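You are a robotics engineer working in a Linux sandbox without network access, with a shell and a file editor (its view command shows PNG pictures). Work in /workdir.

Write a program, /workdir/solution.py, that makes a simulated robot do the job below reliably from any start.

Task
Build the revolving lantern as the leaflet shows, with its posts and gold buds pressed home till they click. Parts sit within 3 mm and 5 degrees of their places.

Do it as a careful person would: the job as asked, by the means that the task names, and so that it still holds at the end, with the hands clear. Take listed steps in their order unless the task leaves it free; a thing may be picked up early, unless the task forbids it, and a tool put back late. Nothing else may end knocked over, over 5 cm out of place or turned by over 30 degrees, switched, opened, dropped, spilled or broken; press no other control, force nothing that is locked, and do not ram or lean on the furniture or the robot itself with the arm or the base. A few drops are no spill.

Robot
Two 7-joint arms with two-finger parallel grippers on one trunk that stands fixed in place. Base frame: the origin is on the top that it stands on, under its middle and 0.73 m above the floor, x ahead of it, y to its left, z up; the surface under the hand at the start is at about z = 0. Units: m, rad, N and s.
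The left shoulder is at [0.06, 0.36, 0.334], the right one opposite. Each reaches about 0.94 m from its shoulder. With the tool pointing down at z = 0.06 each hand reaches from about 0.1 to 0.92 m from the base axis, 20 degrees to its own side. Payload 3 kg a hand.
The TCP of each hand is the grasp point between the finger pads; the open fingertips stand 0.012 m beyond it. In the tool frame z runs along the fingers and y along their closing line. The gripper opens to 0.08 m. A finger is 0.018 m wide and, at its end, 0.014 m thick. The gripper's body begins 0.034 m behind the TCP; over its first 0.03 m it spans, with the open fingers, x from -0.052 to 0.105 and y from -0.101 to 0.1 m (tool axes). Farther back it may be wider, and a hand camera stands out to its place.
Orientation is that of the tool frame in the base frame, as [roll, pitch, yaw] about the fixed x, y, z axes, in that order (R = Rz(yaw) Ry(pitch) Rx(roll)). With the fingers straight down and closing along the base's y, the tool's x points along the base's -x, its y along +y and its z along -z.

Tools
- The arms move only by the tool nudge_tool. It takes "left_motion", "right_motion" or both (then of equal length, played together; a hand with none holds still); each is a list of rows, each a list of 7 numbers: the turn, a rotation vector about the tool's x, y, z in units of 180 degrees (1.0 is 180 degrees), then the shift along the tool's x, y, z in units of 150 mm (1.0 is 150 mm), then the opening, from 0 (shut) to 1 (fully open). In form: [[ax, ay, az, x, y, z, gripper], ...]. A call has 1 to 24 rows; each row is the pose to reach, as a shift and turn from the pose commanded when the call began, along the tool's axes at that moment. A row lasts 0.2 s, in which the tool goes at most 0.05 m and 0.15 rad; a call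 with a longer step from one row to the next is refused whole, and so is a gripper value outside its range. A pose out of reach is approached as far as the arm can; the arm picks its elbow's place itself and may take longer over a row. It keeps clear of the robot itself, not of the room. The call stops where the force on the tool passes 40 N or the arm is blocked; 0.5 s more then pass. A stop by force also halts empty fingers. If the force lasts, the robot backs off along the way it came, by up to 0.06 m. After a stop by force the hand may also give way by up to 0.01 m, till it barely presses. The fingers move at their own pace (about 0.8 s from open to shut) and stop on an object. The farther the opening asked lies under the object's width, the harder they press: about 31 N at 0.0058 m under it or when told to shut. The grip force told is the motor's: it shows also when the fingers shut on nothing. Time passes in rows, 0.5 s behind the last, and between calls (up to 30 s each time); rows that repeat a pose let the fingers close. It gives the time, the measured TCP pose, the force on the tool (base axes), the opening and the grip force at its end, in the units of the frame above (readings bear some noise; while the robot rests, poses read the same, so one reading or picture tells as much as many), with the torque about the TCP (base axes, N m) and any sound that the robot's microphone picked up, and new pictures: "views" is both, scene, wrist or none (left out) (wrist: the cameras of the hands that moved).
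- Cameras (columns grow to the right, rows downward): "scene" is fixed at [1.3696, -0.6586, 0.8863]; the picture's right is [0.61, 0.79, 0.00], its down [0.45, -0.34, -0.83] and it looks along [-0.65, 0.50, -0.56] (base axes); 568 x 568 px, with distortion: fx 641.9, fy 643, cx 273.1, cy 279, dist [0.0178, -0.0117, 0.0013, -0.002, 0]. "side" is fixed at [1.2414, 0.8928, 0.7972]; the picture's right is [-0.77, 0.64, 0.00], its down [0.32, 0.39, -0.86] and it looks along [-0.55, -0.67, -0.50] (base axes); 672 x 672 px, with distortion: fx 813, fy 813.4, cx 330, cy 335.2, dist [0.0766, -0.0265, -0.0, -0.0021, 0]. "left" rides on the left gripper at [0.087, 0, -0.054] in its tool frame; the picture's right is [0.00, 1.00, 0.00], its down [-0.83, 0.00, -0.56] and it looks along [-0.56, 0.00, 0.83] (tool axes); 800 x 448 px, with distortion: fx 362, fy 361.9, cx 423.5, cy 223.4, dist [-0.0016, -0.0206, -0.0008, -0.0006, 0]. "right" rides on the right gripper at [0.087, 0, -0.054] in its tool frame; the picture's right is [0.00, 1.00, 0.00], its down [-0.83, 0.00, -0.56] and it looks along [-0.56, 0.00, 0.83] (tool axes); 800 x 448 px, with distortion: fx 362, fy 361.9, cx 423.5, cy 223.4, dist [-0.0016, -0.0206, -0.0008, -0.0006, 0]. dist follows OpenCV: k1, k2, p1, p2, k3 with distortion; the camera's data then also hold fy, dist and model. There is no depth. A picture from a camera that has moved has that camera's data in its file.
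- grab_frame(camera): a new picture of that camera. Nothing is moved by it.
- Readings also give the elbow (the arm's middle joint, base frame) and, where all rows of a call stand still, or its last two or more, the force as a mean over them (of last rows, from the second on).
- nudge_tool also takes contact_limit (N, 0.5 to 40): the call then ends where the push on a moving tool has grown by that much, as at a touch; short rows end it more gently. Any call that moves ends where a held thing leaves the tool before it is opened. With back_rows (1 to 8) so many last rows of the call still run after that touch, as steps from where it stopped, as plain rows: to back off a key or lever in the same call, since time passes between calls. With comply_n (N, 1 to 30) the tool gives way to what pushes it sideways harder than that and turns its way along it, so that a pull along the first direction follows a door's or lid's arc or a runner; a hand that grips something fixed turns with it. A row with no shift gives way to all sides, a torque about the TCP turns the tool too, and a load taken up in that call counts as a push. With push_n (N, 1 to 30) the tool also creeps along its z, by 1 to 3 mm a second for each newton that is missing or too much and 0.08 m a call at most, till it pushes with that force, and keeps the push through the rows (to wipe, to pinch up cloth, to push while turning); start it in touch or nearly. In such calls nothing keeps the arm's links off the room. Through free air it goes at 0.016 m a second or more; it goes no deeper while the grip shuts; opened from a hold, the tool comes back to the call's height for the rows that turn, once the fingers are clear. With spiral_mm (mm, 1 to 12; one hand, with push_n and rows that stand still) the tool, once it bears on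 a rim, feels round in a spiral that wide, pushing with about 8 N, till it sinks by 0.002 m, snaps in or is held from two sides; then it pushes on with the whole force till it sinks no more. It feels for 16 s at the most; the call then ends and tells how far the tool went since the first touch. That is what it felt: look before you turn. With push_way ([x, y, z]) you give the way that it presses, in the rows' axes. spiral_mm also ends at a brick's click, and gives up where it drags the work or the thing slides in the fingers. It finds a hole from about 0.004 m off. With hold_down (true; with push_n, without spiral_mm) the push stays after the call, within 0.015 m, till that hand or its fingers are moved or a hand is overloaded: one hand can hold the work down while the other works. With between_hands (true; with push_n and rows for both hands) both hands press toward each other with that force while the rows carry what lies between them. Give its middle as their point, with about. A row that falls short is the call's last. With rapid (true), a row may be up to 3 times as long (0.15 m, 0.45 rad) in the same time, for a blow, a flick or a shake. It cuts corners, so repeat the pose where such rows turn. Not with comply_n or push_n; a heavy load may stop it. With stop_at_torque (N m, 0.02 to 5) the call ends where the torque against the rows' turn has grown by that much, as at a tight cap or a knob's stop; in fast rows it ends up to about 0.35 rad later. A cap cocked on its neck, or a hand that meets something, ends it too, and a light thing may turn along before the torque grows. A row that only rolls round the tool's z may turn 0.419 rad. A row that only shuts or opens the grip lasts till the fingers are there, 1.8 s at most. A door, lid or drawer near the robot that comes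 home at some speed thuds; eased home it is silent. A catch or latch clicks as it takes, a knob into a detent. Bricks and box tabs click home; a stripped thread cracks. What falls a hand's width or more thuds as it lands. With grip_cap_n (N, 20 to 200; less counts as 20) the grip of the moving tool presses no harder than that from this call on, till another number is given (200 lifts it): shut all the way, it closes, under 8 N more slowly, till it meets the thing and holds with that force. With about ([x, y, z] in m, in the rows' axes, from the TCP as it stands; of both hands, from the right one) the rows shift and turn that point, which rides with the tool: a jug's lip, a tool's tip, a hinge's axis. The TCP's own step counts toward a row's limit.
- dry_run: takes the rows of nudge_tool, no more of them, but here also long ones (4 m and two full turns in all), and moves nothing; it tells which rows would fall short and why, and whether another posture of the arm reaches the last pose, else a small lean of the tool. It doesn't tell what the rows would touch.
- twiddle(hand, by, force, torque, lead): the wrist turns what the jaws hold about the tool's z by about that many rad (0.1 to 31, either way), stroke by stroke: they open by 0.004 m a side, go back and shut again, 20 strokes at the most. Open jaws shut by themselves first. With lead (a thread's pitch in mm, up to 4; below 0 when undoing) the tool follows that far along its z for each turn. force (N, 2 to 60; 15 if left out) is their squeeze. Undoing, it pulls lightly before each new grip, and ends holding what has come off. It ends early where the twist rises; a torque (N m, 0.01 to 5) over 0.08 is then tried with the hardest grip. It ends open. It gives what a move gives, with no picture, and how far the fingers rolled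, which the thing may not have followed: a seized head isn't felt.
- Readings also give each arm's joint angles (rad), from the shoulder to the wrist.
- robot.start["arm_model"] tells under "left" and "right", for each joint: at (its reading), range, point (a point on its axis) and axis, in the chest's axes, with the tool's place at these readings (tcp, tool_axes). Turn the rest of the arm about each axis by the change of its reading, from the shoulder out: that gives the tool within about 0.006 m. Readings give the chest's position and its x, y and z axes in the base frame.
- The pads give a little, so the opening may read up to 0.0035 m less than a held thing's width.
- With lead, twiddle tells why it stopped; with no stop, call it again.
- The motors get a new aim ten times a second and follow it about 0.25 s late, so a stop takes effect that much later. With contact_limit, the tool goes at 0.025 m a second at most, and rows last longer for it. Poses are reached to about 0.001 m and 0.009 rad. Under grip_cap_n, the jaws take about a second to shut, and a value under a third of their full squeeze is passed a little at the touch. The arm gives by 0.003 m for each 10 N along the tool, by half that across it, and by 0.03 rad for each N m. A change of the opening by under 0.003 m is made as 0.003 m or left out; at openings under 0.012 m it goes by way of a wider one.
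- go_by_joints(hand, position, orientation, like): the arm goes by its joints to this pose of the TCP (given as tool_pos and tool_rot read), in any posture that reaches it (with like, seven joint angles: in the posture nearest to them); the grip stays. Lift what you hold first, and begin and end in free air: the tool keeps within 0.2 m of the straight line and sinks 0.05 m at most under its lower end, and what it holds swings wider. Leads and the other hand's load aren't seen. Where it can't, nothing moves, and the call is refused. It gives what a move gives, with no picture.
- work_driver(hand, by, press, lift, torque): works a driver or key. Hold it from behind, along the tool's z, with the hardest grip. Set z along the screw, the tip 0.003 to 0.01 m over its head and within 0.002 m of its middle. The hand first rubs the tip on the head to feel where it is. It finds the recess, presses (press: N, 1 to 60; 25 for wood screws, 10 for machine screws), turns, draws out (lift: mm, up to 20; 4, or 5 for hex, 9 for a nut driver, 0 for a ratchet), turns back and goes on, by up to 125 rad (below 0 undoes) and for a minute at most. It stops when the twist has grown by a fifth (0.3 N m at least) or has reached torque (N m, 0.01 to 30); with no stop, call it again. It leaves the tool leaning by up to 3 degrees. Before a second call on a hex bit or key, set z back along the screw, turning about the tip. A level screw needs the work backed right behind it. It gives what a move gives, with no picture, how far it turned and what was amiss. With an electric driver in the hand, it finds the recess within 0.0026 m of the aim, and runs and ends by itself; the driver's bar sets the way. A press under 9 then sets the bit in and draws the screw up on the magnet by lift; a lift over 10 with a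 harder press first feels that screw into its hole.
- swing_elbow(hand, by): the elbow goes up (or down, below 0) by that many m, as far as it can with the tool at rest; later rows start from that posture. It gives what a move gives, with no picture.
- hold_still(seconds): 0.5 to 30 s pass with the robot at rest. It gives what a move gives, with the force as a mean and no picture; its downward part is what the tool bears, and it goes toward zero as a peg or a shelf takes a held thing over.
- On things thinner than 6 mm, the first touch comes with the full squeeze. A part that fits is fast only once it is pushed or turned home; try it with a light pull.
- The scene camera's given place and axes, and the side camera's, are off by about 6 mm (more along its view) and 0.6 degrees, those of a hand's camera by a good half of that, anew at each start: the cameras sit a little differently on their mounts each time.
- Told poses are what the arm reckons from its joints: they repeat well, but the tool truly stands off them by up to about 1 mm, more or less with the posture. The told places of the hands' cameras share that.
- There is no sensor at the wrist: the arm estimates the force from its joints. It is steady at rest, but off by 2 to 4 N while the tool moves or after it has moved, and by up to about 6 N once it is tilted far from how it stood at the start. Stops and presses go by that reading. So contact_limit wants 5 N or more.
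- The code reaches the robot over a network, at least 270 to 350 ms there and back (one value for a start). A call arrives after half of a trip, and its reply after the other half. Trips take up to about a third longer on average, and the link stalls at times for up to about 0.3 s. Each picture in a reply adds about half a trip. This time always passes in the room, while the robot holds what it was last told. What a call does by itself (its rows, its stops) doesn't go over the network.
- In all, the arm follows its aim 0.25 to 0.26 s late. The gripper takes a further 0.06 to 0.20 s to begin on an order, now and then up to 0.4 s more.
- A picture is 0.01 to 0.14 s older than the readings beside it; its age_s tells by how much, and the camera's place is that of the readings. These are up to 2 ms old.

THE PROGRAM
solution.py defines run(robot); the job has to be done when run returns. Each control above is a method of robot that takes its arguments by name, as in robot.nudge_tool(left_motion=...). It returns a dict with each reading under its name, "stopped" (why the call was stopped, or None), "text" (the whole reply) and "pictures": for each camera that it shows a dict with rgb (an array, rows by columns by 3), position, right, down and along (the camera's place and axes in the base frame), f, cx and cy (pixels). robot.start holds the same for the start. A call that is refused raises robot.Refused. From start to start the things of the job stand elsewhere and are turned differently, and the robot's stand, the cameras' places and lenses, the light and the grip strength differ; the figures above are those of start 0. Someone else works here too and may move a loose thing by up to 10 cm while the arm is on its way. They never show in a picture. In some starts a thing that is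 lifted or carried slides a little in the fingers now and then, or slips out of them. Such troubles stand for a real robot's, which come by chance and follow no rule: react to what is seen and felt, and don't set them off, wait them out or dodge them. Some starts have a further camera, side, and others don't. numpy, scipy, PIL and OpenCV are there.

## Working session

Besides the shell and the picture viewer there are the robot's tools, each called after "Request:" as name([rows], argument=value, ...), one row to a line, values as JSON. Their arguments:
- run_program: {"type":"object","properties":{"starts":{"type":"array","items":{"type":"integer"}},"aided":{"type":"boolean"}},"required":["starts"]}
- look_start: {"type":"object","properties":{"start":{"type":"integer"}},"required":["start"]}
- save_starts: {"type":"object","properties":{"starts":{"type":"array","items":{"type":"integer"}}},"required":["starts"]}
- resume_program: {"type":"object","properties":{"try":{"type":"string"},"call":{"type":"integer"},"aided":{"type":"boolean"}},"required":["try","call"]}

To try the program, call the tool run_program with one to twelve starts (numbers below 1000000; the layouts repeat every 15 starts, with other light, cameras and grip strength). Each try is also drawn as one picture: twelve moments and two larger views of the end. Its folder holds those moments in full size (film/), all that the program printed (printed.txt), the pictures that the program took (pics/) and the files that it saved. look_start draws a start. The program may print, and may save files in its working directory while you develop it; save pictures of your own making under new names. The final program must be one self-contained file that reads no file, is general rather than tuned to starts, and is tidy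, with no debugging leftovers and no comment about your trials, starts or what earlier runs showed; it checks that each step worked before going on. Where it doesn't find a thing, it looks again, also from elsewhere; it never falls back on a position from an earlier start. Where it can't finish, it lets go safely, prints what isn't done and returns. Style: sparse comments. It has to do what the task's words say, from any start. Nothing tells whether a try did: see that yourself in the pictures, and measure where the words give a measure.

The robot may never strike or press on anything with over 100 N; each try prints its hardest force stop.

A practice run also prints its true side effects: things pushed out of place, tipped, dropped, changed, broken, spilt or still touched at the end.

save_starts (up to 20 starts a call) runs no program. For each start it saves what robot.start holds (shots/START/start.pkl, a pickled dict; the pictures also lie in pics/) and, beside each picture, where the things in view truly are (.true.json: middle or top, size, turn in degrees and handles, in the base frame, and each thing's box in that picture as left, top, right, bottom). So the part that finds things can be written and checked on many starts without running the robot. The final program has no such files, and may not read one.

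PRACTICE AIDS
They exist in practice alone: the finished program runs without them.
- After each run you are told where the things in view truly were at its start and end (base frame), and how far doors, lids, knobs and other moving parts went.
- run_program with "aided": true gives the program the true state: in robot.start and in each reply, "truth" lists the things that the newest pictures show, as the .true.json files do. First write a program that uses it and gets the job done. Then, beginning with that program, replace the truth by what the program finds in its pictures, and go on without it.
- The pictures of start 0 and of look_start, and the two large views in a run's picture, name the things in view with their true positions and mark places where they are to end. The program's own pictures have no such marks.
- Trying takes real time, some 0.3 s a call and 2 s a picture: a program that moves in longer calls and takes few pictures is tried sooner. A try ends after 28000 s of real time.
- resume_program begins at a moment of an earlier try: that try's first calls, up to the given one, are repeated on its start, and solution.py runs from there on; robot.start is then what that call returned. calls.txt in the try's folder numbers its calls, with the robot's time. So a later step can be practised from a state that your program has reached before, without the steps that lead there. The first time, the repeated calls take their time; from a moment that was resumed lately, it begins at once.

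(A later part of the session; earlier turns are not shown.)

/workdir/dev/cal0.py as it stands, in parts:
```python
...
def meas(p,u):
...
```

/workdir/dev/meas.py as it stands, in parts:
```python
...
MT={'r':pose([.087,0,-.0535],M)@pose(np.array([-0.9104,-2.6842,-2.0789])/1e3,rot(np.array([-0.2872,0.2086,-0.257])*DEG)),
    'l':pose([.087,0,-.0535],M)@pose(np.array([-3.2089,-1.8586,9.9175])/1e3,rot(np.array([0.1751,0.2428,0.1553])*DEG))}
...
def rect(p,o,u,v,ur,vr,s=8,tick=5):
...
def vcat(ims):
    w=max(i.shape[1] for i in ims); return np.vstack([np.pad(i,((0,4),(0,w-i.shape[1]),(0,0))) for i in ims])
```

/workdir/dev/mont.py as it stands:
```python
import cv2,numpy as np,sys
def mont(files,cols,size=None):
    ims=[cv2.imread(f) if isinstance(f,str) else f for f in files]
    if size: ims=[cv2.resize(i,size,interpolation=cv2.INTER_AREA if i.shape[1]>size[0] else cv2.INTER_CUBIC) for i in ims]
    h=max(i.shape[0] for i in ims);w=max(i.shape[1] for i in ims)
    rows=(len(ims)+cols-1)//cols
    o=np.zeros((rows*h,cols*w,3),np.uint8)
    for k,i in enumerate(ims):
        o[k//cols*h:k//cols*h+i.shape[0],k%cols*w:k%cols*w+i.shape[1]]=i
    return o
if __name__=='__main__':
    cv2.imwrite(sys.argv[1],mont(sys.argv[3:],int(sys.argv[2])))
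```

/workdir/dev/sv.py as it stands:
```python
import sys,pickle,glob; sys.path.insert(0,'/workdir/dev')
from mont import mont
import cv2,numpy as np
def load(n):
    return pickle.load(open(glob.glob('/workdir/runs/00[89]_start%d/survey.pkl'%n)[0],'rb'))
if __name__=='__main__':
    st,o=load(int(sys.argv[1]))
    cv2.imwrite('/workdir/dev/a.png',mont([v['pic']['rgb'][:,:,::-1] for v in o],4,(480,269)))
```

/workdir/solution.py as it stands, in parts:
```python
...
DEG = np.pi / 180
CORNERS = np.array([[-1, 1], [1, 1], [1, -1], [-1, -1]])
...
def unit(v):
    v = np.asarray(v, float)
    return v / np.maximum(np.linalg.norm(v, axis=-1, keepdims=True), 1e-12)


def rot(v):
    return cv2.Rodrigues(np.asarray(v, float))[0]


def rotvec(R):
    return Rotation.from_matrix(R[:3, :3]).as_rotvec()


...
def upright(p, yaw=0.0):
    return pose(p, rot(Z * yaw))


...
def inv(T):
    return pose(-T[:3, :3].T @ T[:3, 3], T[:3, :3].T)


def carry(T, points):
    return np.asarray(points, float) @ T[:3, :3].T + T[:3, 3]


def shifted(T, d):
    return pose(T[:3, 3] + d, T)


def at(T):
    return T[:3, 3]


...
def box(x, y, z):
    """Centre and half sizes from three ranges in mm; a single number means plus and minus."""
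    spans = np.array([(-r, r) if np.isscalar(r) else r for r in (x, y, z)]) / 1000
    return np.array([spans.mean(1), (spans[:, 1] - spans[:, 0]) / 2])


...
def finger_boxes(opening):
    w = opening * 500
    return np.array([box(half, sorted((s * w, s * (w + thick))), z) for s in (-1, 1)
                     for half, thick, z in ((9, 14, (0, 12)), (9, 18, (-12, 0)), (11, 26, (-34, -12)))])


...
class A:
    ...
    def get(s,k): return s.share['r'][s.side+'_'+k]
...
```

View /workdir/dev/a.png

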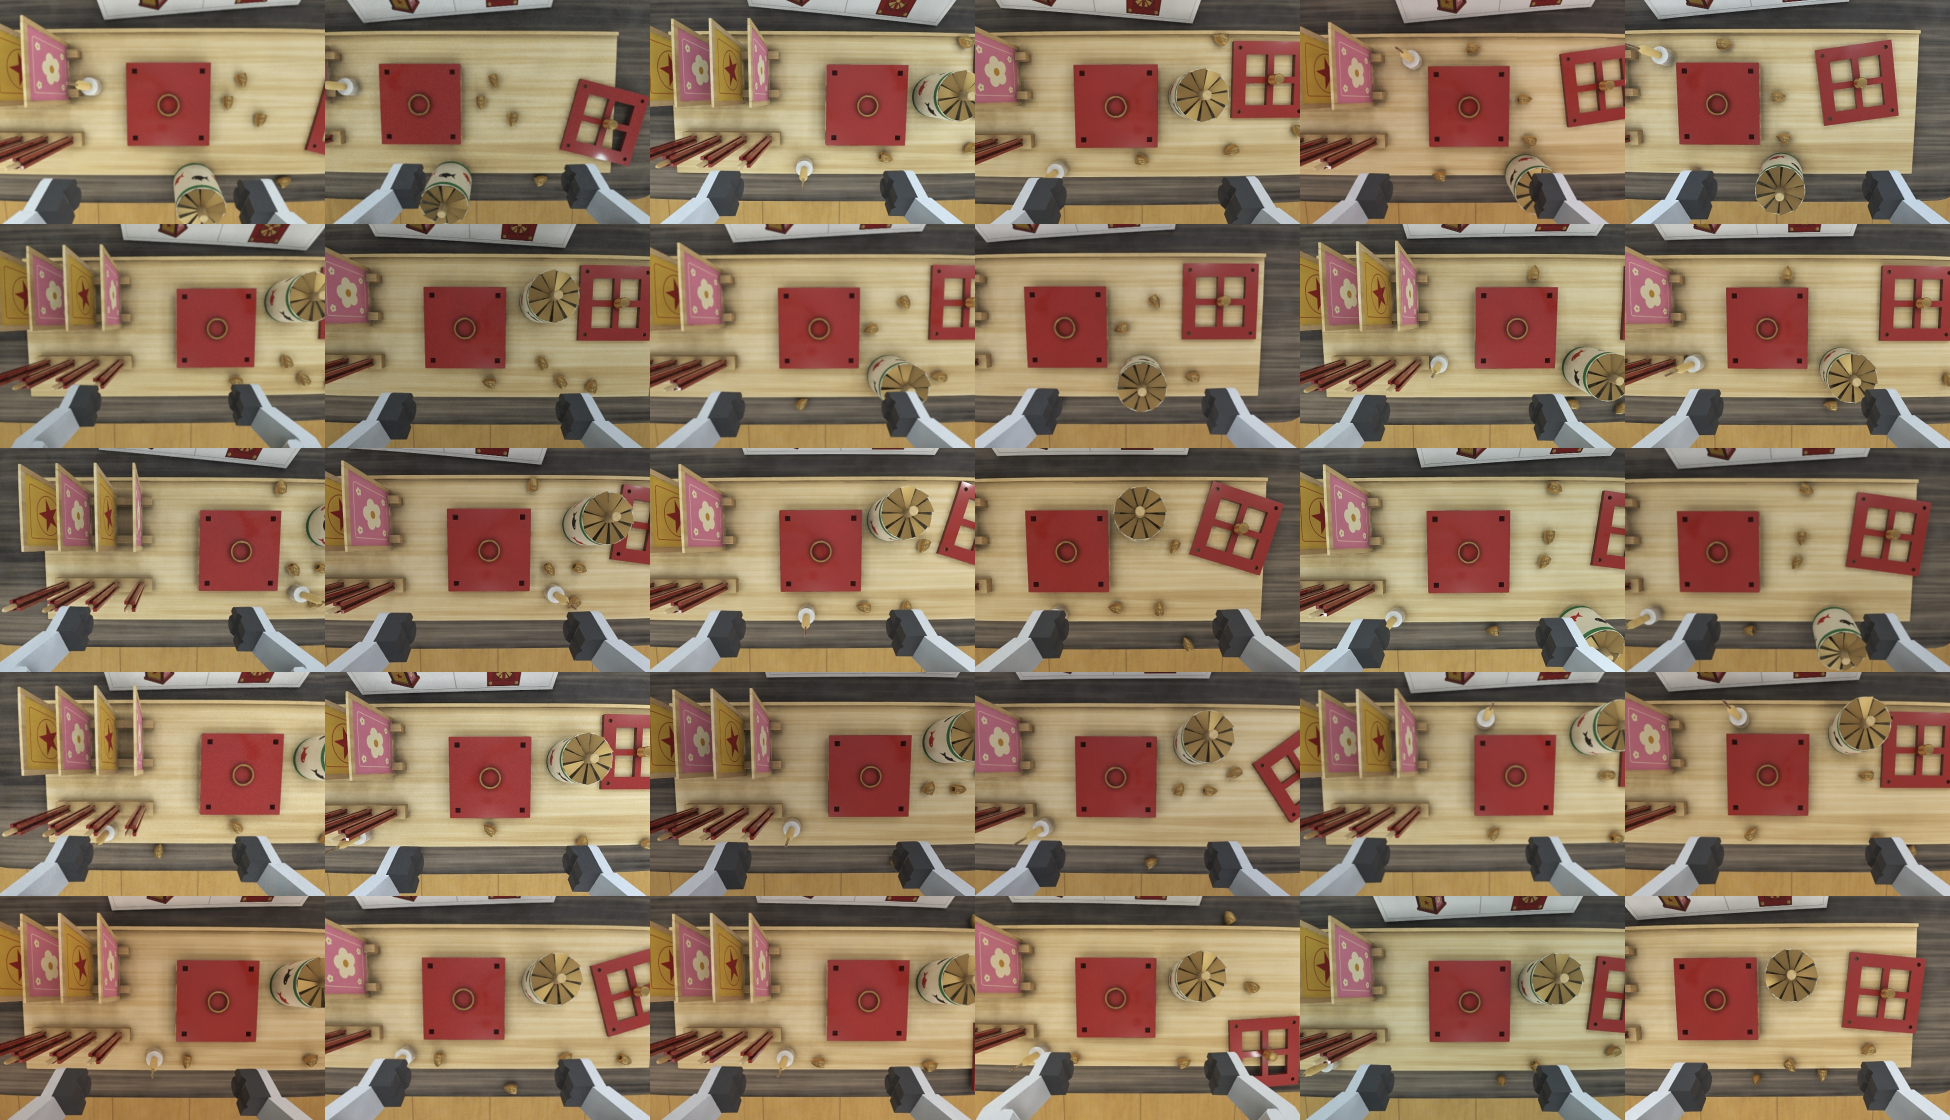

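```bash
cd /workdir && cat > dev/src/c_shapes.py <<'E'


# ---------------------------------------------------------------- shapes

RED, PINK, YELLOW, GOLD, WOOD, WHITE, CREAM, GREEN, DARK, PLAIN = range(10)


class Solid:
    """A convex body of one colour, made of stacked polygons."""

    def __init__(self, colour, rings):
        self.colour, self.rings = colour, rings
        ahead = np.roll(rings, -1, 1)
        sides = unit(np.cross(ahead[:-1] - rings[:-1], rings[1:] - rings[:-1]))
        cap = np.broadcast_to(Z, rings[:1].shape)
        faces = np.r_[-cap, sides, cap]
        self.normals = np.r_[[-Z, Z], sides.reshape(-1, 3)]
        self.offsets = (self.normals * np.r_[rings[[0, -1], 0], rings[:-1].reshape(-1, 3)]).sum(1)
        # Each edge: its two ends and the normals of its two faces.
        self.edges = np.r_[np.stack([rings, ahead, faces[:-1], faces[1:]], 2),
                           np.stack([rings[:-1], rings[1:], np.roll(sides, 1, 1), sides], 2)].reshape(-1, 4, 3)


def block(colour, x, y, z):
    centre, half = box(x, y, z)
    return Solid(colour, np.array([[centre + half * (i, j, k) for i, j in CORNERS[::-1]] for k in (-1, 1)]))


def rod(colour, profile, centre=(0, 0), sides=20):
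    """A round body from (radius, height) pairs in mm."""
    angle = np.linspace(0, 2 * np.pi, sides, endpoint=False)
    circle = np.c_[np.cos(angle), np.sin(angle)] * (1 + (np.pi / sides) ** 2 / 4)
    return Solid(colour, np.array([np.c_[centre + r * circle, np.full(sides, z)] for r, z in profile]) / 1000)


class Shape:
    """Solids joined into one part, with points along their edges and over their skin."""

    def __init__(self, solids, spacing=0.004, skin=0.007):
        self.colours = np.array([s.colour for s in solids])
        self.normals = np.concatenate([s.normals for s in solids])
        self.offsets = np.concatenate([s.offsets for s in solids])
        self.first = np.cumsum([0] + [len(s.offsets) for s in solids[:-1]])
        spans = np.array([(s.rings.min((0, 1)), s.rings.max((0, 1))) for s in solids])
        self.boxes = np.stack([spans.mean(1), (spans[:, 1] - spans[:, 0]) / 2], 1)
        low, high = spans[:, 0].min(0), spans[:, 1].max(0)
        self.middle, self.radius = (low + high) / 2, np.linalg.norm(high - low) / 2

        edges = np.concatenate([s.edges for s in solids])
        owner = np.repeat(np.arange(len(solids)), [len(s.edges) for s in solids])
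        run = edges[:, 1] - edges[:, 0]
        count = np.ceil(np.linalg.norm(run, axis=1) / spacing).astype(int)
        index = np.repeat(np.arange(len(edges)), count)
        share = np.concatenate([(np.arange(n) + 0.5) / n for n in count])
        self.points = edges[index, 0] + share[:, None] * run[index]
        self.runs, self.faces, self.owner = (run / count[:, None])[index], edges[index, 2:], owner[index]

        grid = np.stack(np.meshgrid(*[np.linspace(a, b, int((b - a) / skin) + 2) for a, b in zip(low, high)]), -1)
        grid = grid.reshape(-1, 3)
        depth = np.maximum.reduceat(grid @ self.normals.T - self.offsets, self.first, 1).min(1)
        cloud = np.r_[edges[:, 0], self.points, grid[(depth < 1e-4) & (depth > -skin)]]
        self.cloud = cloud[np.unique(np.round(cloud / skin * 1.5), axis=0, return_index=True)[1]]

    def cast(self, origin, rays):
        """Distance along each ray to the first solid that it meets, and that solid's number."""
        slope = rays @ self.normals.T
        reach = (self.offsets - self.normals @ origin) / np.where(slope == 0, 1e-12, slope)
        enter = np.maximum.reduceat(np.where(slope < 0, reach, -np.inf), self.first, 1)
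        leave = np.minimum.reduceat(np.where(slope >= 0, reach, np.inf), self.first, 1)
        enter[(enter > leave) | (enter < 0)] = np.inf
        return enter.min(1), enter.argmin(1)


class Thing:
    def __init__(self, name, shape, place=None):
        self.name, self.shape, self.pose = name, shape, place

    def placed(self, place):
        return Thing(self.name, self.shape, place)

    @property
    def middle(self):
        return carry(self.pose, self.shape.middle)

    @property
    def cloud(self):
        return carry(self.pose, self.shape.cloud)


def screen_shape(colour):
    return Shape([block(WOOD, 63.5, 2, (0, 140)), block(colour, 54.5, 2.03, (9, 131))])


# The kit, in mm. Each part's origin is the middle of its underside; the base's is that of its top.
PITCH = 0.068
BASE = Shape([block(RED, 85, 85, (-28, 0)), rod(PLAIN, [(22, 0), (22, 8)])]
             + [block(DARK, (x - 5.4, x + 5.4), (y - 5.4, y + 5.4), (-1, 0.03)) for x, y in CORNERS * 68],
             spacing=0.003)
POST = Shape([block(RED, 5, 5, (0, 14)), block(RED, 4, 4, (14, 154)),
              rod(WOOD, [(3.5, 154), (3.5, 171), (2, 176)], sides=12)]
             + [block(RED, sorted((2.75 * x, 8 * x)), sorted((2.75 * y, 8 * y)), (14, 154)) for x, y in CORNERS])
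SCREENS = {'yellow': screen_shape(YELLOW), 'pink': screen_shape(PINK)}
LAMP = Shape([rod(WHITE, [(18, 0), (18, 24)]), rod(WOOD, [(8, 24), (8, 66), (4.5, 78)], sides=16),
              rod(PLAIN, [(2, 78), (2, 112)], sides=8)])
DRUM = Shape([rod(CREAM, [(46, 0), (46, 77)], sides=32), rod(GREEN, [(46.05, 0), (46.05, 6)], sides=32),
              rod(GREEN, [(46.05, 69), (46.05, 75)], sides=32), rod(PLAIN, [(47, 76), (47, 82)]),
              rod(PLAIN, [(8, 82), (8, 105)], sides=12)], spacing=0.006)
FRAME = Shape([block(RED, 82, span, (0, 8)) for span in ((-82, -54), 7, (54, 82))]
              + [block(RED, span, 82, (0, 8)) for span in ((-82, -54), 7, (54, 82))]
              + [rod(PLAIN, [(4.4, 7), (4.4, 8.03)], c, sides=12) for c in CORNERS * 68]
              + [rod(GOLD, [(10.5, 8), (10.5, 32), (9, 34)])])
BUD = Shape([rod(GOLD, [(9.5, 0), (11, 1.5), (11, 14), (8, 22), (0.7, 30)], sides=16)], spacing=0.002, skin=0.005)
E
cat > dev/src/d_sight.py <<'E'


# ---------------------------------------------------------------- pictures

TINTS = {RED: ((0.55, 3), (-1.2, 0.3), (-3, 0.5)), DARK: ((-1, 3), (-2, 1), (-5, -1.35))}


class Camera:
    """A hand camera: where it sits on the tool, and its colour balance."""

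    def __init__(self, picture, tool):
        axes = np.array([picture['right'], picture['down'], picture['along']]).T
        self.mount = inv(tool) @ pose(picture['position'], Rotation.from_matrix(axes).as_matrix())
        self.focus = np.array([picture['f'], picture.get('fy', picture['f'])])
        self.centre = np.array([picture['cx'], picture['cy']])
        self.dist = np.array(picture.get('dist', np.zeros(5)), float)
        self.size = np.array(picture['rgb'].shape[1::-1])
        self.tray = np.array([190.0, 170.0, 120.0])


class View:
    """One picture with the pose it was taken from."""

    def __init__(self, camera, rgb, tool, opening):
        self.camera, self.rgb, self.tool = camera, rgb, tool
        self.fingers = finger_boxes(opening)

    @property
    def pose(self):
        return self.tool @ self.camera.mount

    def project(self, points):
        """Pixels of points; those outside the picture get a negative column."""
        local = carry(inv(self.pose), points)
        x, y = np.moveaxis(local[..., :2] / np.maximum(local[..., 2:], 1e-6), -1, 0).clip(-3, 3)
        k1, k2, p1, p2, k3 = self.camera.dist
        r = np.minimum(x * x + y * y, 2.5)
        bend = 1 + r * (k1 + r * (k2 + r * k3))
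        flat = np.stack([x * bend + 2 * p1 * x * y + p2 * (r + 2 * x * x),
                         y * bend + 2 * p2 * x * y + p1 * (r + 2 * y * y)], -1)
        return flat * self.camera.focus + self.camera.centre

    def shows(self, points, border=4):
        """Which points lie in the picture and clear of the fingers."""
        uv = self.project(points)
        good = ((uv > border) & (uv < self.camera.size - border)).all(-1)
        eye = at(self.camera.mount)
        rays = carry(inv(self.tool), points) - eye
        good &= rays @ self.camera.mount[:3, 2] > 0.01
        for centre, half in self.fingers:
            a, b = [(centre + s * (half + 0.002) - eye) / np.where(rays == 0, 1e-9, rays) for s in (-1, 1)]
            enter, leave = np.minimum(a, b).max(-1), np.maximum(a, b).min(-1)
            good &= (enter > leave) | (leave < 0)
        return good

    def sample(self, uv):
        """Balanced colours at pixels; the tray is 1 in each channel."""
        uv = uv.astype(np.float32)
        soft = cv2.GaussianBlur(self.rgb.astype(np.float32), (0, 0), 0.7)
        return cv2.remap(soft, uv, None, cv2.INTER_LINEAR, borderMode=cv2.BORDER_REPLICATE) / self.camera.tray


def likeness(rgb, colour):
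    """How well balanced colours match one of the kit's, from 0 to 1."""
    r, g, b = np.moveaxis(np.log(np.maximum(rgb, 0) + 0.02), -1, 0)
    match = 1.0
    for value, (low, high), soft in zip((r - g, g - b, r), TINTS[colour], (0.08, 0.1, 0.2)):
        match = match * np.clip(np.minimum(value - low, high - value) / soft + 0.5, 0, 1)
    return match


def first_hit(things, eye, rays):
    """Distance, colour, thing number and solid number of what each ray meets first."""
    far, what = np.full(len(rays), np.inf), np.full((3, len(rays)), -1)
    for k, thing in enumerate(things):
        towards = thing.middle - eye
        near = np.flatnonzero(towards @ towards - (rays @ towards).clip(0) ** 2 < thing.shape.radius ** 2)
        if len(near):
            reach, solid = thing.shape.cast(carry(inv(thing.pose), eye), rays[near] @ thing.pose[:3, :3])
            first = reach < far[near]
            near, solid = near[first], solid[first]
            far[near], what[:, near] = reach[first], (thing.shape.colours[solid], np.full(len(near), k), solid)
    return far, *what


class Outline:
    """The colour edges of a thing that a view should show, and where the picture has them."""

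    def __init__(self, thing, view, others=()):
        shape, eye = thing.shape, at(view.pose)
        self.view, self.body = view, thing.pose
        facing = np.einsum('nfi,ni->nf', shape.faces, carry(inv(thing.pose), eye) - shape.points) > 0
        sharp = np.einsum('ni,ni->n', shape.faces[:, 0], shape.faces[:, 1]) < 0.5
        use = np.where(sharp, facing.any(1), facing[:, 0] != facing[:, 1]) & (shape.colours[shape.owner] != PLAIN)
        use[use] = view.shows(carry(thing.pose, shape.points[use]))
        points, runs = carry(thing.pose, shape.points[use]), shape.runs[use] @ thing.pose[:3, :3].T
        sight, far = unit(points - eye), np.linalg.norm(points - eye, axis=1)
        across, pixel = unit(np.cross(sight, runs)), 1 / view.camera.focus[0]
        hits = first_hit([thing, *others], eye, unit(np.r_[sight - 1.3 * pixel * across, sight + 1.3 * pixel * across]))
        reach, colour, which, solid = (h.reshape(2, -1) for h in hits)
        own = (which == 0) & (solid == shape.owner[use])
        good = (own[0] != own[1]) & (colour[0] != colour[1]) & (reach.min(0) > far - 0.012)
        self.points = shape.points[use][good]
        self.inner = shape.colours[shape.owner[use]][good]
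        self.outer = np.where(own[0], colour[1], colour[0])[good]
        self.across = (across * np.where(own[0], 1, -1)[:, None])[good] @ thing.pose[:3, :3]
        self.runs = shape.runs[use][good]

    def measure(self, place, reach):
        """Finds each edge within reach pixels of where the pose puts it."""
        points = carry(place, self.points)
        uv = self.view.project(points)
        along = (self.view.project(carry(place, self.points + 0.1 * self.runs)) - uv) * 10
        self.length = np.linalg.norm(along, axis=1).clip(0, 12)
        self.normal = unit(along[:, ::-1] * (1, -1))
        outward = self.view.project(carry(place, self.points + 1e-4 * self.across)) - uv
        self.normal *= np.sign((self.normal * outward).sum(1))[:, None]
        steps = np.arange(-reach - 2, reach + 2.01, 0.5)
        rgb = self.view.sample(uv[:, None] + steps[:, None] * self.normal[:, None])
        change = np.linalg.norm(rgb[:, 2:] - rgb[:, :-2], axis=2)[:, 2:-2]
        before, slope, after = change[:, :-2], change[:, 1:-1], change[:, 2:]
        gate = np.zeros_like(slope)
        for colour in np.unique(self.inner):
            match = likeness(rgb[self.inner == colour], colour)
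            gate[self.inner == colour] = match[:, :-8] * (1 - match[:, 8:])
        score = gate * np.minimum(slope / 0.06, 1) * (slope >= before) * (slope > after)
        merit = score * np.sqrt(slope) * np.exp(-0.7 * (steps[4:-4] / reach) ** 2)
        best = np.arange(len(uv)), merit.argmax(1)
        bow = np.minimum(before[best] - 2 * slope[best] + after[best], -1e-6)
        offset = steps[4:-4][best[1]] + np.clip(0.25 * (before[best] - after[best]) / bow, -0.25, 0.25)
        self.found, self.trust = uv + offset[:, None] * self.normal, score[best]

    def errors(self, place, slack):
        """Errors in pixels, their weights, the points, and the errors' change with a shift of each point."""
        points = carry(place, self.points)
        error = ((self.view.project(points) - self.found) * self.normal).sum(1)
        local = carry(inv(self.view.pose), points)
        pull = self.normal * self.view.camera.focus / local[:, 2:]
        pull = np.c_[pull, -(pull * local[:, :2]).sum(1) / local[:, 2]] @ self.view.pose[:3, :3].T
        agree = self.trust / (1 + (error / slack) ** 2) ** 2
        return error, agree * self.length, points, pull


def outlines(thing, views, others):
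    return [o for o in (Outline(thing, view, others) for view in views) if len(o.points) > 3]


def support(lines, place):
    """The share of the expected edges that the pictures have."""
    if not lines:
        return 0.0
    for line in lines:
        line.measure(place, 2.5)
    return sum(line.errors(place, 2.5)[1].sum() for line in lines) / (sum(line.length.sum() for line in lines) + 20)


def fit(thing, views, others, spread, reaches=(10, 5, 2.5)):
    """The pose that fits the pictures, and its support.

    spread: how far the first guess may be off, as shifts along and turns about the base's axes."""
    place, pivot = thing.pose, thing.shape.middle
    stiffness = np.diag(1 / np.asarray(spread, float) ** 2)
    lines = []
    for reach in reaches:
        lines = outlines(thing.placed(place), views, others)
        for line in lines:
            line.measure(place, reach)
        for slack in (reach, reach / 2, reach / 2) if lines else ():
            centre = carry(place, pivot)
            error, weight, points, pull = map(np.concatenate, zip(*(line.errors(place, slack) for line in lines)))
            J = np.c_[pull, np.cross(points - centre, pull)]
            strayed = np.r_[centre - thing.middle, rotvec(place @ inv(thing.pose))]
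            weight = weight / 6
            step = -np.linalg.solve(J.T * weight @ J + stiffness, J.T @ (weight * error) + stiffness @ strayed)
            place = pose(centre + step[:3], rot(step[3:])) @ shifted(place, -centre)
    return place, support(lines, place)


def calibrate(camera, views, base):
    """Corrects the camera's mount from several views of the base; gives the base's pose and support."""
    place = base.pose
    stiffness = np.diag(1 / np.r_[[0.01] * 3, [0.02] * 3, [0.05] * 3, 0.004, 0.004, 0.1] ** 2)
    moved = np.zeros(12)
    for reach in (24, 16, 8, 4, 2.5, 2.5):
        lines = outlines(base.placed(place), views, ())
        for line in lines:
            line.measure(place, reach)
        for slack in (reach, reach / 2, reach / 3) if lines else ():
            A, b = stiffness.copy(), stiffness @ moved
            for line in lines:
                error, weight, points, pull = line.errors(place, slack)
                seen = line.view.pose
                J = np.c_[-pull @ seen[:3, :3], -np.cross(points - at(seen), pull) @ seen[:3, :3],
                          pull, np.cross(points - at(place), pull)]
                A, b = A + J.T * weight @ J / 6, b + J.T @ (weight * error) / 6
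            step = -np.linalg.solve(A, b)
            moved += step
            camera.mount = camera.mount @ pose(step[:3], rot(step[3:6]))
            place = pose(at(place) + step[6:9], rot(step[9:]) @ place[:3, :3])
    return place, support(lines, place)
E
cat > dev/build.sh <<'E'
#!/bin/sh
cd /workdir && cat dev/src/*.py > dev/full.py && cat dev/full.py "$@" > solution.py
E
chmod +x dev/build.sh
cat > dev/off.py <<'E'
import sys,os,time,pickle,glob; sys.path.insert(0,'/workdir/dev')
os.environ['OMP_NUM_THREADS']='1'
os.system('cd /workdir && cat dev/src/*.py > dev/full.py')
from full import *
from mont import mont
import sv
np.set_printoptions(precision=2,suppress=True,linewidth=200)
def tool_of(p,r): return pose(p,Rotation.from_euler('xyz',r).as_matrix())
def survey(n,cal=False):
    st,o=sv.load(n)
    cams={s:Camera(st['pictures'][s],tool_of(st[s+'_tool_pos'],st[s+'_tool_rot'])) for s in ('left','right')}
    if cal:
        for s,(m,t) in pickle.load(open('/workdir/dev/cal.pkl','rb'))[n].items(): cams[s].mount,cams[s].tray=m,t
    V=[View(cams[v['side']],v['pic']['rgb'],tool_of(v['pos'],v['rot']),0.08) for v in o]
    for v,w in zip(V,o): v.tag,v.side=w['tag'],w['side']
    by=[-0.045,0.055,-0.045,0.055,-0.045,0.055,0.105,-0.045,-0.045,0.105,0.055,0.055,0.055,0.055,-0.045][n]
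    return st,cams,V,by
def truths(n):
    import json
    out=[]
    for f in glob.glob('/workdir/shots/%d/pics/*.true.json'%n):
        for t in json.load(open(f))['things']:
            if not any(t['name']==u['name'] and t['centre']==u['centre'] for u in out): out.append(t)
    return out
def draw(view,things,others=(),zoom=4,pad=12,size=None,reach=2.5):
    L=[Outline(t,view,[o for o in list(things)+list(others) if o is not t]) for t in things]
    uv=np.concatenate([view.project(t.cloud) for t in things]); lo=np.maximum(uv.min(0)-pad,0).astype(int); hi=np.minimum(uv.max(0)+pad,view.camera.size).astype(int)
    if (hi-lo).min()<5: return np.zeros((size or 10,size or 10,3),np.uint8)
    if size: zoom=size/max(hi-lo)
    im=cv2.resize(np.ascontiguousarray(view.rgb[lo[1]:hi[1],lo[0]:hi[0],::-1]),None,fx=zoom,fy=zoom,interpolation=cv2.INTER_CUBIC)
    f=lambda p:tuple(np.round(((p-lo+.5)*zoom-.5)*8).astype(int).tolist())
    for l,t in zip(L,things):
        if len(l.points)<1: continue
        l.measure(t.pose,reach); e,w,P,_=l.errors(t.pose,2.5)
        for p,a in zip(view.project(P),w/np.maximum(l.length,1e-6)): cv2.circle(im,f(p),9,(0,255,0) if a>.4 else (255,0,0),-1,cv2.LINE_AA,3)
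    return im
E
cat > dev/t1.py <<'E'
from off import *
out={}
for n in range(15):
    st,cams,V,by=survey(n); out[n]={}
    for s in cams:
        c=cams[s]; vs=[v for v in V if v.side==s]; m0=c.mount.copy()
        ring=np.array([[0.475+x,by+y,0.012] for x in np.linspace(-.12,.12,25) for y in np.linspace(-.13,.13,25) if max(abs(x),abs(y))>.105])
        c.tray=np.ones(3); cs=np.array([np.median(v.sample(v.project(ring[v.shows(ring)])[None])[0],0) for v in vs if v.shows(ring).sum()>50]); c.tray=np.median(cs,0)
        t=time.time(); P,sup=calibrate(c,[v for v in vs if v.tag=='cal']+[vs[2]],Thing('b',BASE,upright([0.475+.004,by-.003,0.04],0.02)))
        D=inv(m0)@c.mount
        print(n,s[0],'f %d'%c.focus[0],at(m0)*1e3,'base',(at(P)-[0.475,by,0.04])*1e3,rotvec(P)/DEG,'sup %.2f'%sup,'d',at(D)*1e3,rotvec(D)/DEG,c.tray.round(),(cs.std(0)/c.tray).mean().round(2),'%.1fs'%(time.time()-t))
        out[n][s]=(c.mount,c.tray)
pickle.dump(out,open('/workdir/dev/cal.pkl','wb'))
E
cd dev && python3 t1.py
```

```text
0 l f 362 [ 86.3   -0.13 -53.3 ] base [ 0.71 -0.47 10.1 ] [ 0.05 -0.    0.  ] sup 0.51 d [ -2.84   2.3  -11.85] [ 0.03 -0.1  -0.17] [169. 155. 116.] 0.04 0.3s
0 r f 362 [ 86.5    1.03 -53.4 ] base [ 0.17  0.12 11.23] [-0.02  0.04  0.63] sup 0.50 d [ 0.81 -1.11 -1.33] [-0.1  -0.1  -0.71] [192. 176. 132.] 0.05 0.3s
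1 l f 362 [ 87.     0.27 -53.5 ] base [0.15 0.04 0.22] [ 0.07  0.03 -0.04] sup 0.64 d [-3.12 -1.45 10.59] [0.25 0.23 0.37] [180. 160. 118.] 0.06 0.2s
1 r f 362 [ 87.7   -0.93 -53.  ] base [ 0.08  0.34 11.38] [-0.07 -0.04  0.06] sup 0.52 d [  1.26   0.87 -11.88] [-0.06  0.01 -0.07] [194. 181. 139.] 0.09 0.2s
2 l f 362 [ 86.9   -0.41 -53.4 ] base [ 0.03 -0.07 10.32] [-0.06 -0.01 -0.05] sup 0.55 d [-0.23  1.54 -4.62] [ 0.07 -0.11  0.04] [195. 179. 137.] 0.05 0.3s
2 r f 362 [ 85.6   -0.63 -53.2 ] base [-0.45  0.14 11.32] [-0.06  0.02  0.78] sup 0.53 d [  0.57  -1.69 -13.69] [ 0.4   0.25 -0.76] [179. 152. 113.] 0.07 0.3s
3 l f 362 [ 87.    -0.48 -53.2 ] base [-0.04  0.04  9.57] [-0.06  0.06 -0.06] sup 0.54 d [ 1.4   0.87 -7.73] [-0.22 -0.03 -0.23] [165. 151. 112.] 0.06 0.3s
3 r f 362 [ 85.5   -1.18 -52.1 ] base [-0.38  0.94 11.26] [-0.04  0.08  0.45] sup 0.52 d [ -1.51   4.02 -22.63] [0.46 0.09 0.13] [181. 165. 121.] 0.08 0.2s
4 l f 362 [ 86.69  -0.25 -53.37] base [ 0.25 -0.78  4.64] [ 0.19  0.09 -0.17] sup 0.52 d [ 3.84  0.88 -3.21] [-0.22 -0.17  0.26] [184. 164. 123.] 0.03 0.3s
4 r f 362 [ 86.4   -1.06 -53.3 ] base [ 0.44 -0.22 10.9 ] [ 0.04 -0.03  1.3 ] sup 0.51 d [ -2.01   1.4  -12.31] [ 0.13  0.53 -1.12] [196. 179. 137.] 0.04 0.3s
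5 l f 362 [ 86.9   -0.32 -53.2 ] base [-0.1  -0.29 10.91] [ 0.05 -0.02 -0.02] sup 0.58 d [ -1.19   4.04 -10.59] [ 0.3  -0.36  0.08] [188. 171. 127.] 0.04 0.2s
5 r f 362 [ 85.8   -0.38 -53.2 ] base [ 0.41  0.3  11.05] [-0.07  0.01  0.09] sup 0.52 d [ -0.53  -0.38 -10.15] [-0.1   0.33  0.26] [191. 174. 130.] 0.13 0.2s
6 l f 362 [ 86.2    0.01 -53.  ] base [-0.1   0.24 -0.49] [-0.01 -0.    0.36] sup 0.66 d [-1.49  1.69  7.34] [-0.35  0.28 -0.07] [178. 159. 120.] 0.05 0.2s
6 r f 362 [ 86.7   0.8 -53.2] base [ 0.01  0.9  10.89] [-0.02 -0.02  0.16] sup 0.52 d [ -1.62   6.33 -12.4 ] [ 0.28  0.22 -0.32] [205. 190. 144.] 0.11 0.2s
7 l f 362 [ 86.6    0.29 -53.2 ] base [-0.38 -0.37 10.29] [ 0.13  0.01 -0.41] sup 0.55 d [-0.59  7.   -6.19] [ 0.49 -0.2   0.58] [189. 166. 120.] 0.06 0.2s
7 r f 362 [ 87.8    0.08 -53.3 ] base [-0.53  0.49  9.98] [-0.09 -0.1  -0.01] sup 0.53 d [-2.66  9.36 -6.67] [0.72 0.06 0.32] [196. 176. 132.] 0.07 0.2s
8 l f 362 [ 86.5   -0.35 -53.4 ] base [ 0.   -1.31 11.05] [0.06 0.03 0.03] sup 0.53 d [-0.84  3.76 -9.78] [ 0.37 -0.16 -0.1 ] [171. 153. 114.] 0.05 0.3s
8 r f 362 [ 85.5  -0.1 -53.3] base [ 0.02 -0.05 -1.32] [-0.01  0.16 -0.33] sup 0.63 d [-0.38 -2.01  6.76] [-0.26  0.11  0.76] [180. 170. 131.] 0.07 0.3s
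9 l f 362 [ 86.81  -0.15 -53.33] base [ 0.83 -0.08  1.64] [0.05 0.05 0.81] sup 0.61 d [-3.64 -7.24 -0.22] [-0.69  0.42 -0.54] [212. 195. 150.] 0.06 0.2s
9 r f 362 [ 85.9  -0.7 -53.3] base [ 0.11  0.03 10.39] [-0.07  0.02 -0.13] sup 0.50 d [  0.34   2.59 -10.16] [-0.36 -0.18  0.08] [196. 178. 133.] 0.1 0.2s
10 l f 362 [ 86.5   -0.34 -53.4 ] base [ 0.18 -0.2  10.2 ] [ 0.03  0.   -0.57] sup 0.55 d [ 3.43  1.09 -9.57] [ 0.18 -0.48  0.2 ] [176. 156. 119.] 0.04 0.3s
10 r f 362 [ 85.51   0.   -53.13] base [ 0.08 -0.01 10.16] [-0.09  0.   -0.04] sup 0.54 d [-6.92  0.07 -8.45] [-0.09  0.18  0.14] [175. 154. 116.] 0.1 0.2s
11 l f 362 [ 86.2    0.03 -53.3 ] base [ 0.35 -0.27 10.56] [-0.    0.   -0.48] sup 0.53 d [-4.23  2.69 -7.86] [-0.25  0.03  0.2 ] [181. 156. 115.] 0.04 0.2s
11 r f 362 [ 86.     0.83 -53.1 ] base [ 0.27  0.34 11.53] [-0.    0.02  0.12] sup 0.52 d [  0.99   1.65 -14.19] [-0.16  0.47  0.01] [174. 157. 117.] 0.09 0.2s
12 l f 362 [ 86.1    0.18 -53.1 ] base [-0.09 -0.03 -0.91] [0.05 0.01 0.15] sup 0.60 d [1.8  2.64 4.93] [ 0.12  0.22 -0.21] [188. 166. 123.] 0.03 0.2s
12 r f 362 [ 86.8    1.56 -53.  ] base [ 0.13  0.98 11.56] [-0.07  0.01  0.27] sup 0.53 d [-1.96  0.91 -9.37] [ 0.15  0.18 -0.61] [181. 149. 104.] 0.12 0.2s
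13 l f 362 [ 86.6   0.7 -53.3] base [-0.33 -0.62 11.3 ] [ 0.   -0.03  0.17] sup 0.55 d [ -0.58   6.84 -17.08] [ 0.04 -0.05 -0.29] [200. 176. 129.] 0.05 0.2s
13 r f 362 [ 87.9   -0.13 -53.5 ] base [-0.79  0.92 10.31] [-0.1  -0.05  0.3 ] sup 0.52 d [-1.57  2.18 -9.02] [ 0.18  0.08 -0.3 ] [194. 169. 125.] 0.1 0.2s
14 l f 362 [ 86.9   -0.12 -53.2 ] base [ 0.05 -0.49  8.92] [ 0.1   0.09 -0.11] sup 0.53 d [ 2.96  3.04 -2.75] [-0.07 -0.3   0.68] [192. 170. 125.] 0.05 0.2s
14 r f 362 [ 85.9   -0.94 -53.4 ] base [ 0.13  0.37 11.31] [-0.06 -0.03  0.25] sup 0.53 d [  0.05   3.04 -10.6 ] [ 0.72 -0.02 -0.34] [173. 164. 124.] 0.04 0.2s
```

```bash
cd /workdir/dev && cat > t2.py <<'E'
from off import *
import meas
st,cams,V,by=survey(1,True)
B=Thing('b',BASE,upright([0.475,by,0.04]))
ims=[draw(v,[B],size=480) for v in V if v.side=='left' and v.tag!='back'][1:7]
p=meas.load('004_start1/base1','r')
q=pickle.load(open('/workdir/runs/012_start1/s2_pre.pkl','rb')); q['T']=pose(*q['tool'])@meas.MT['r']
r=meas.rect(q,[0.475,by-0.085,0.04],X,Z,(-95,95),(-35,10),s=7)
cv2.imwrite('a.png',meas.vcat([mont(ims,3),r]))
E
cd .. && python3 dev/t2.py; mv a.png dev/
```

```text
(no output)
```

View /workdir/dev/a.png

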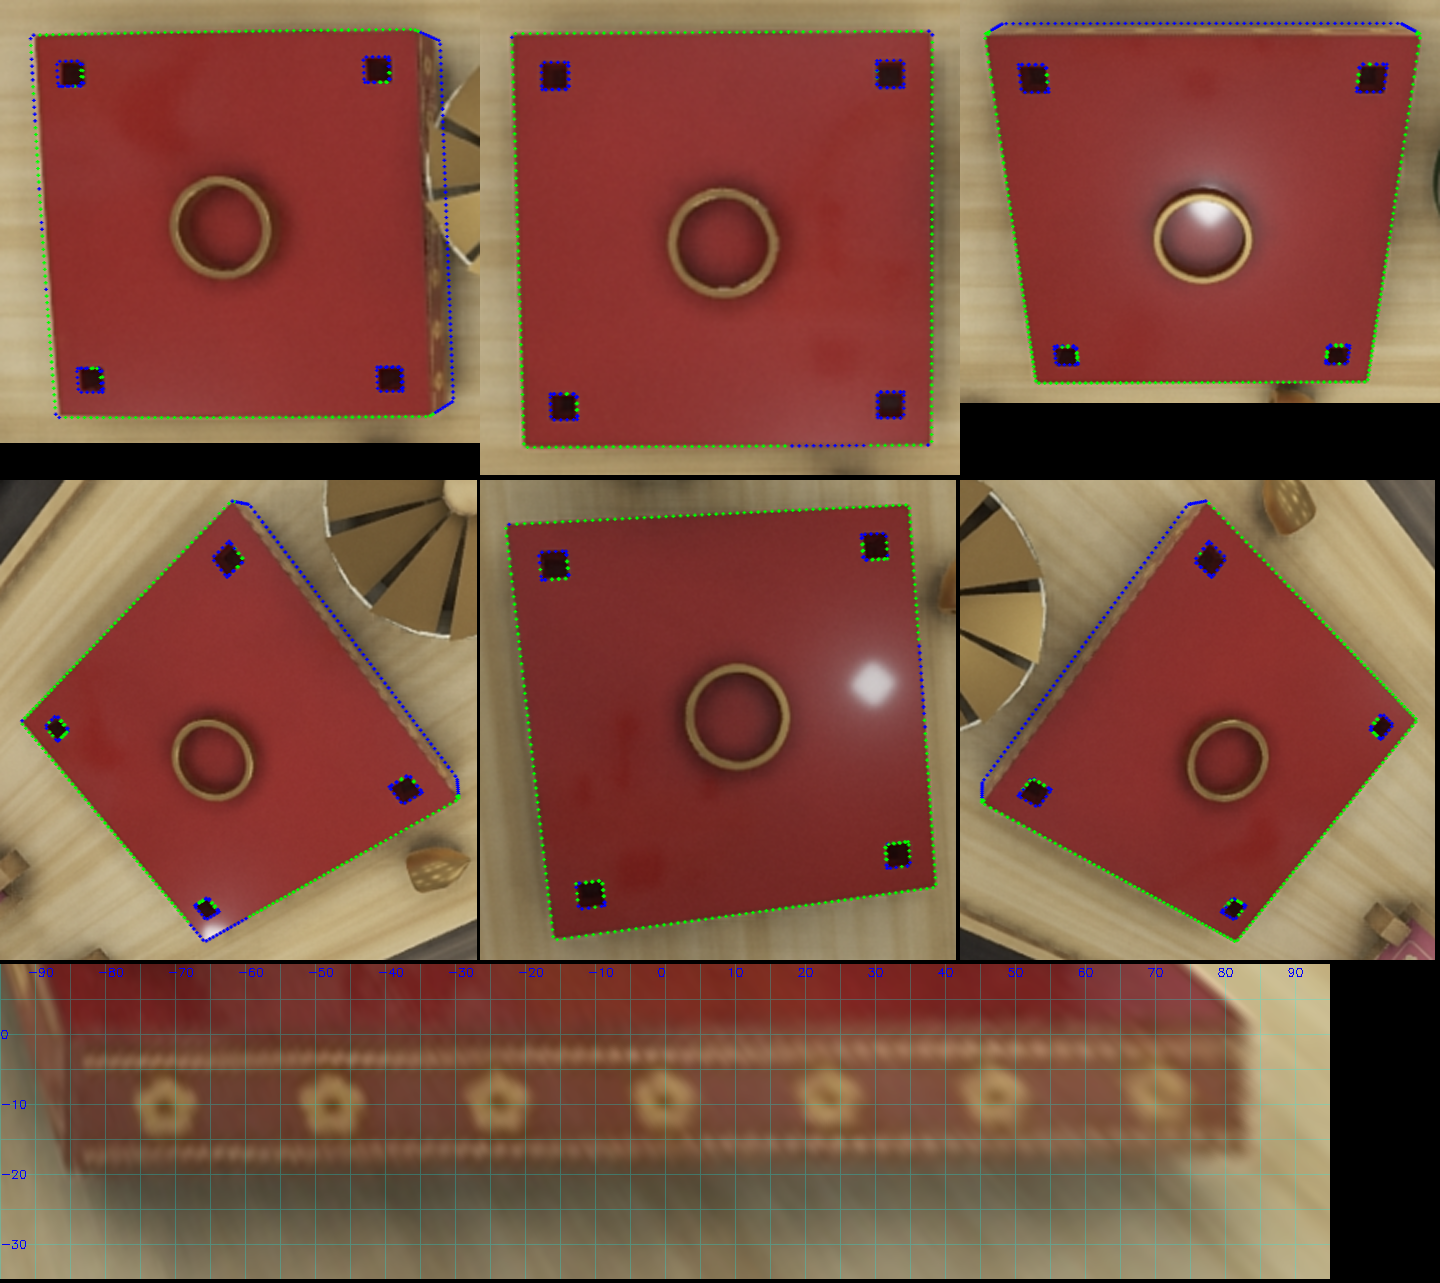

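```bash
cd /workdir && python3 - <<'E'
s=open('dev/src/c_shapes.py').read()
s=s.replace("""BASE = Shape([block(RED, 85, 85, (-28, 0)), rod(""","""BASE = Shape([block(RED, 85, 85, (-0.2, 0)), block(PLAIN, 85, 85, (-20, -0.2)), rod(""")
open('dev/src/c_shapes.py','w').write(s)
s=open('dev/src/d_sight.py').read()
s=s.replace("(-5, -1.35)","(-5, -0.85)")
open('dev/src/d_sight.py','w').write(s)
E
cd dev && python3 t1.py | cut -c1-2,3-4,32-150
```

```text
0 l ] base [ 0.45 -0.22  0.32] [0.02 0.   0.05] sup 0.90 d [-3.62  0.49 -1.7 ] [-0.08 -0.01 -0.19] [169. 155. 116.] 0.04 0.
0 r ] base [ 0.09 -0.12 -0.62] [0.   0.12 0.05] sup 0.84 d [ 0.85 -4.24 10.82] [-0.39 -0.17 -0.11] [192. 176. 132.] 0.05 0.
1 l ] base [0.11 0.06 0.27] [ 0.08 -0.   -0.07] sup 0.92 d [-3.7  -1.61 10.58] [0.22 0.33 0.42] [180. 160. 118.] 0.06 0.2s
1 r ] base [ 0.    0.05 -0.56] [-0.06  0.03 -0.11] sup 0.90 d [ 1.46 -1.52  0.65] [-0.2  -0.03  0.12] [194. 181. 139.] 0.09
2 l ] base [-0.09  0.18 -0.75] [-0.04  0.03  0.07] sup 0.92 d [-0.73 -0.9   6.76] [-0.11 -0.03 -0.07] [195. 179. 137.] 0.05
2 r ] base [-0.59 -0.13 -1.02] [-0.03  0.1  -0.03] sup 0.89 d [ 0.71 -4.66 -1.02] [0.16 0.17 0.08] [179. 152. 113.] 0.07 0.
3 l ] base [-0.22  0.14 -0.66] [0.14 0.09 0.11] sup 0.92 d [ 0.77 -0.97  2.84] [-0.33  0.08 -0.42] [165. 151. 112.] 0.06 0.
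3 r ] base [-0.34  0.58 -0.8 ] [-0.01  0.1   0.34] sup 0.83 d [ -0.13   0.37 -10.22] [ 0.11 -0.12  0.25] [181. 165. 121.] 0
4 l ] base [-0.23 -0.8  -0.39] [ 0.04 -0.08 -0.14] sup 0.91 d [4.26 2.   2.52] [ 0.05 -0.28  0.25] [184. 164. 123.] 0.03 0.
4 r ] base [ 0.46 -0.45 -1.19] [-0.01  0.02  1.06] sup 0.85 d [-0.14 -2.32  0.08] [-0.24  0.22 -0.95] [196. 179. 137.] 0.04
5 l ] base [-0.06  0.   -0.4 ] [-0.02  0.    0.15] sup 0.93 d [-2.47  0.93  0.99] [ 0.   -0.14 -0.05] [188. 171. 127.] 0.04
5 r ] base [ 0.14 -0.05  0.1 ] [0.06 0.08 0.12] sup 0.91 d [ 0.75 -2.74  1.09] [-0.28  0.17  0.19] [191. 174. 130.] 0.13 0.
6 l ] base [-0.2   0.19 -0.45] [ 0.07 -0.09  0.35] sup 0.94 d [-1.87  2.18  7.35] [-0.27  0.33 -0.03] [178. 159. 120.] 0.05
6 r ase [-0.02  0.46 -0.09] [ 0.01 -0.01  0.09] sup 0.90 d [-1.05  3.42 -1.09] [ 0.03  0.15 -0.26] [205. 190. 144.] 0.11 0.
7 l ] base [-0.32  0.05 -0.14] [-0.08  0.08 -0.3 ] sup 0.91 d [-1.02  3.91  4.45] [ 0.19 -0.14  0.49] [189. 166. 120.] 0.06
7 r ] base [-0.48  0.16 -0.81] [-0.18  0.07 -0.35] sup 0.91 d [-0.94  5.11  4.02] [ 0.22 -0.23  0.61] [196. 176. 132.] 0.07
8 l ] base [-0.05 -0.94 -0.68] [-0.07  0.11  0.07] sup 0.90 d [-0.74  0.26  2.23] [ 0.03 -0.16 -0.17] [171. 153. 114.] 0.05
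8 r ase [-0.04  0.04 -1.28] [-0.09  0.1  -0.45] sup 0.93 d [-0.66 -1.37  6.83] [-0.15  0.15  0.91] [180. 170. 131.] 0.07 0.
9 l ] base [ 0.56 -0.18 -0.3 ] [-0.01 -0.01  1.03] sup 0.90 d [-2.87 -4.77  2.06] [-0.26  0.3  -0.76] [212. 195. 150.] 0.06
9 r ase [ 0.01 -0.28 -1.13] [-0.06  0.06 -0.22] sup 0.89 d [ 0.38 -0.2   1.75] [-0.59 -0.17  0.16] [196. 178. 133.] 0.1 0.2
10 l ] base [ 0.07  0.08 -1.27] [-0.01 -0.01 -0.36] sup 0.92 d [ 2.05 -1.78  2.2 ] [-0.07 -0.25  0.03] [176. 156. 119.] 0.0
10 r3] base [ 0.05 -0.28 -0.96] [-0.01  0.1  -0.11] sup 0.91 d [-6.37 -2.43  3.09] [-0.29  0.1   0.17] [175. 154. 116.] 0.1
11 l ] base [ 0.25 -0.01 -0.76] [-0.03  0.02 -0.08] sup 0.90 d [-4.3  -0.17  3.94] [-0.47  0.09 -0.23] [181. 156. 115.] 0.0
11 r ] base [ 0.18  0.03 -0.53] [0.08 0.14 0.04] sup 0.88 d [ 0.73 -1.54 -1.7 ] [-0.44  0.51  0.15] [174. 157. 117.] 0.09 0
12 l ] base [-0.15 -0.05 -0.9 ] [ 0.07 -0.03  0.16] sup 0.90 d [1.68 2.95 5.04] [ 0.17  0.23 -0.21] [188. 166. 123.] 0.03 0
12 r ] base [-0.05  0.71 -0.4 ] [-0.03  0.03  0.19] sup 0.90 d [-1.85 -2.    2.97] [-0.08  0.16 -0.51] [181. 149. 104.] 0.1
13 lbase [-0.31 -0.29 -0.1 ] [-0.03  0.07  0.38] sup 0.92 d [-1.73  3.76 -5.44] [-0.24  0.16 -0.47] [200. 176. 129.] 0.05 0
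13 r ] base [-0.85  0.63 -1.61] [-0.14  0.08  0.14] sup 0.91 d [-1.28 -0.53  3.24] [-0.02  0.02 -0.11] [194. 169. 125.] 0.1
14 l ] base [-0.17 -0.15 -0.82] [-0.   -0.02  0.01] sup 0.92 d [2.41 1.84 7.39] [-0.05 -0.24  0.57] [192. 170. 125.] 0.05 0
14 r ] base [ 0.04  0.09 -0.52] [-0.1   0.1  -0.42] sup 0.91 d [ 0.87 -0.75  1.37] [ 0.33 -0.21  0.32] [173. 164. 124.] 0.0
```

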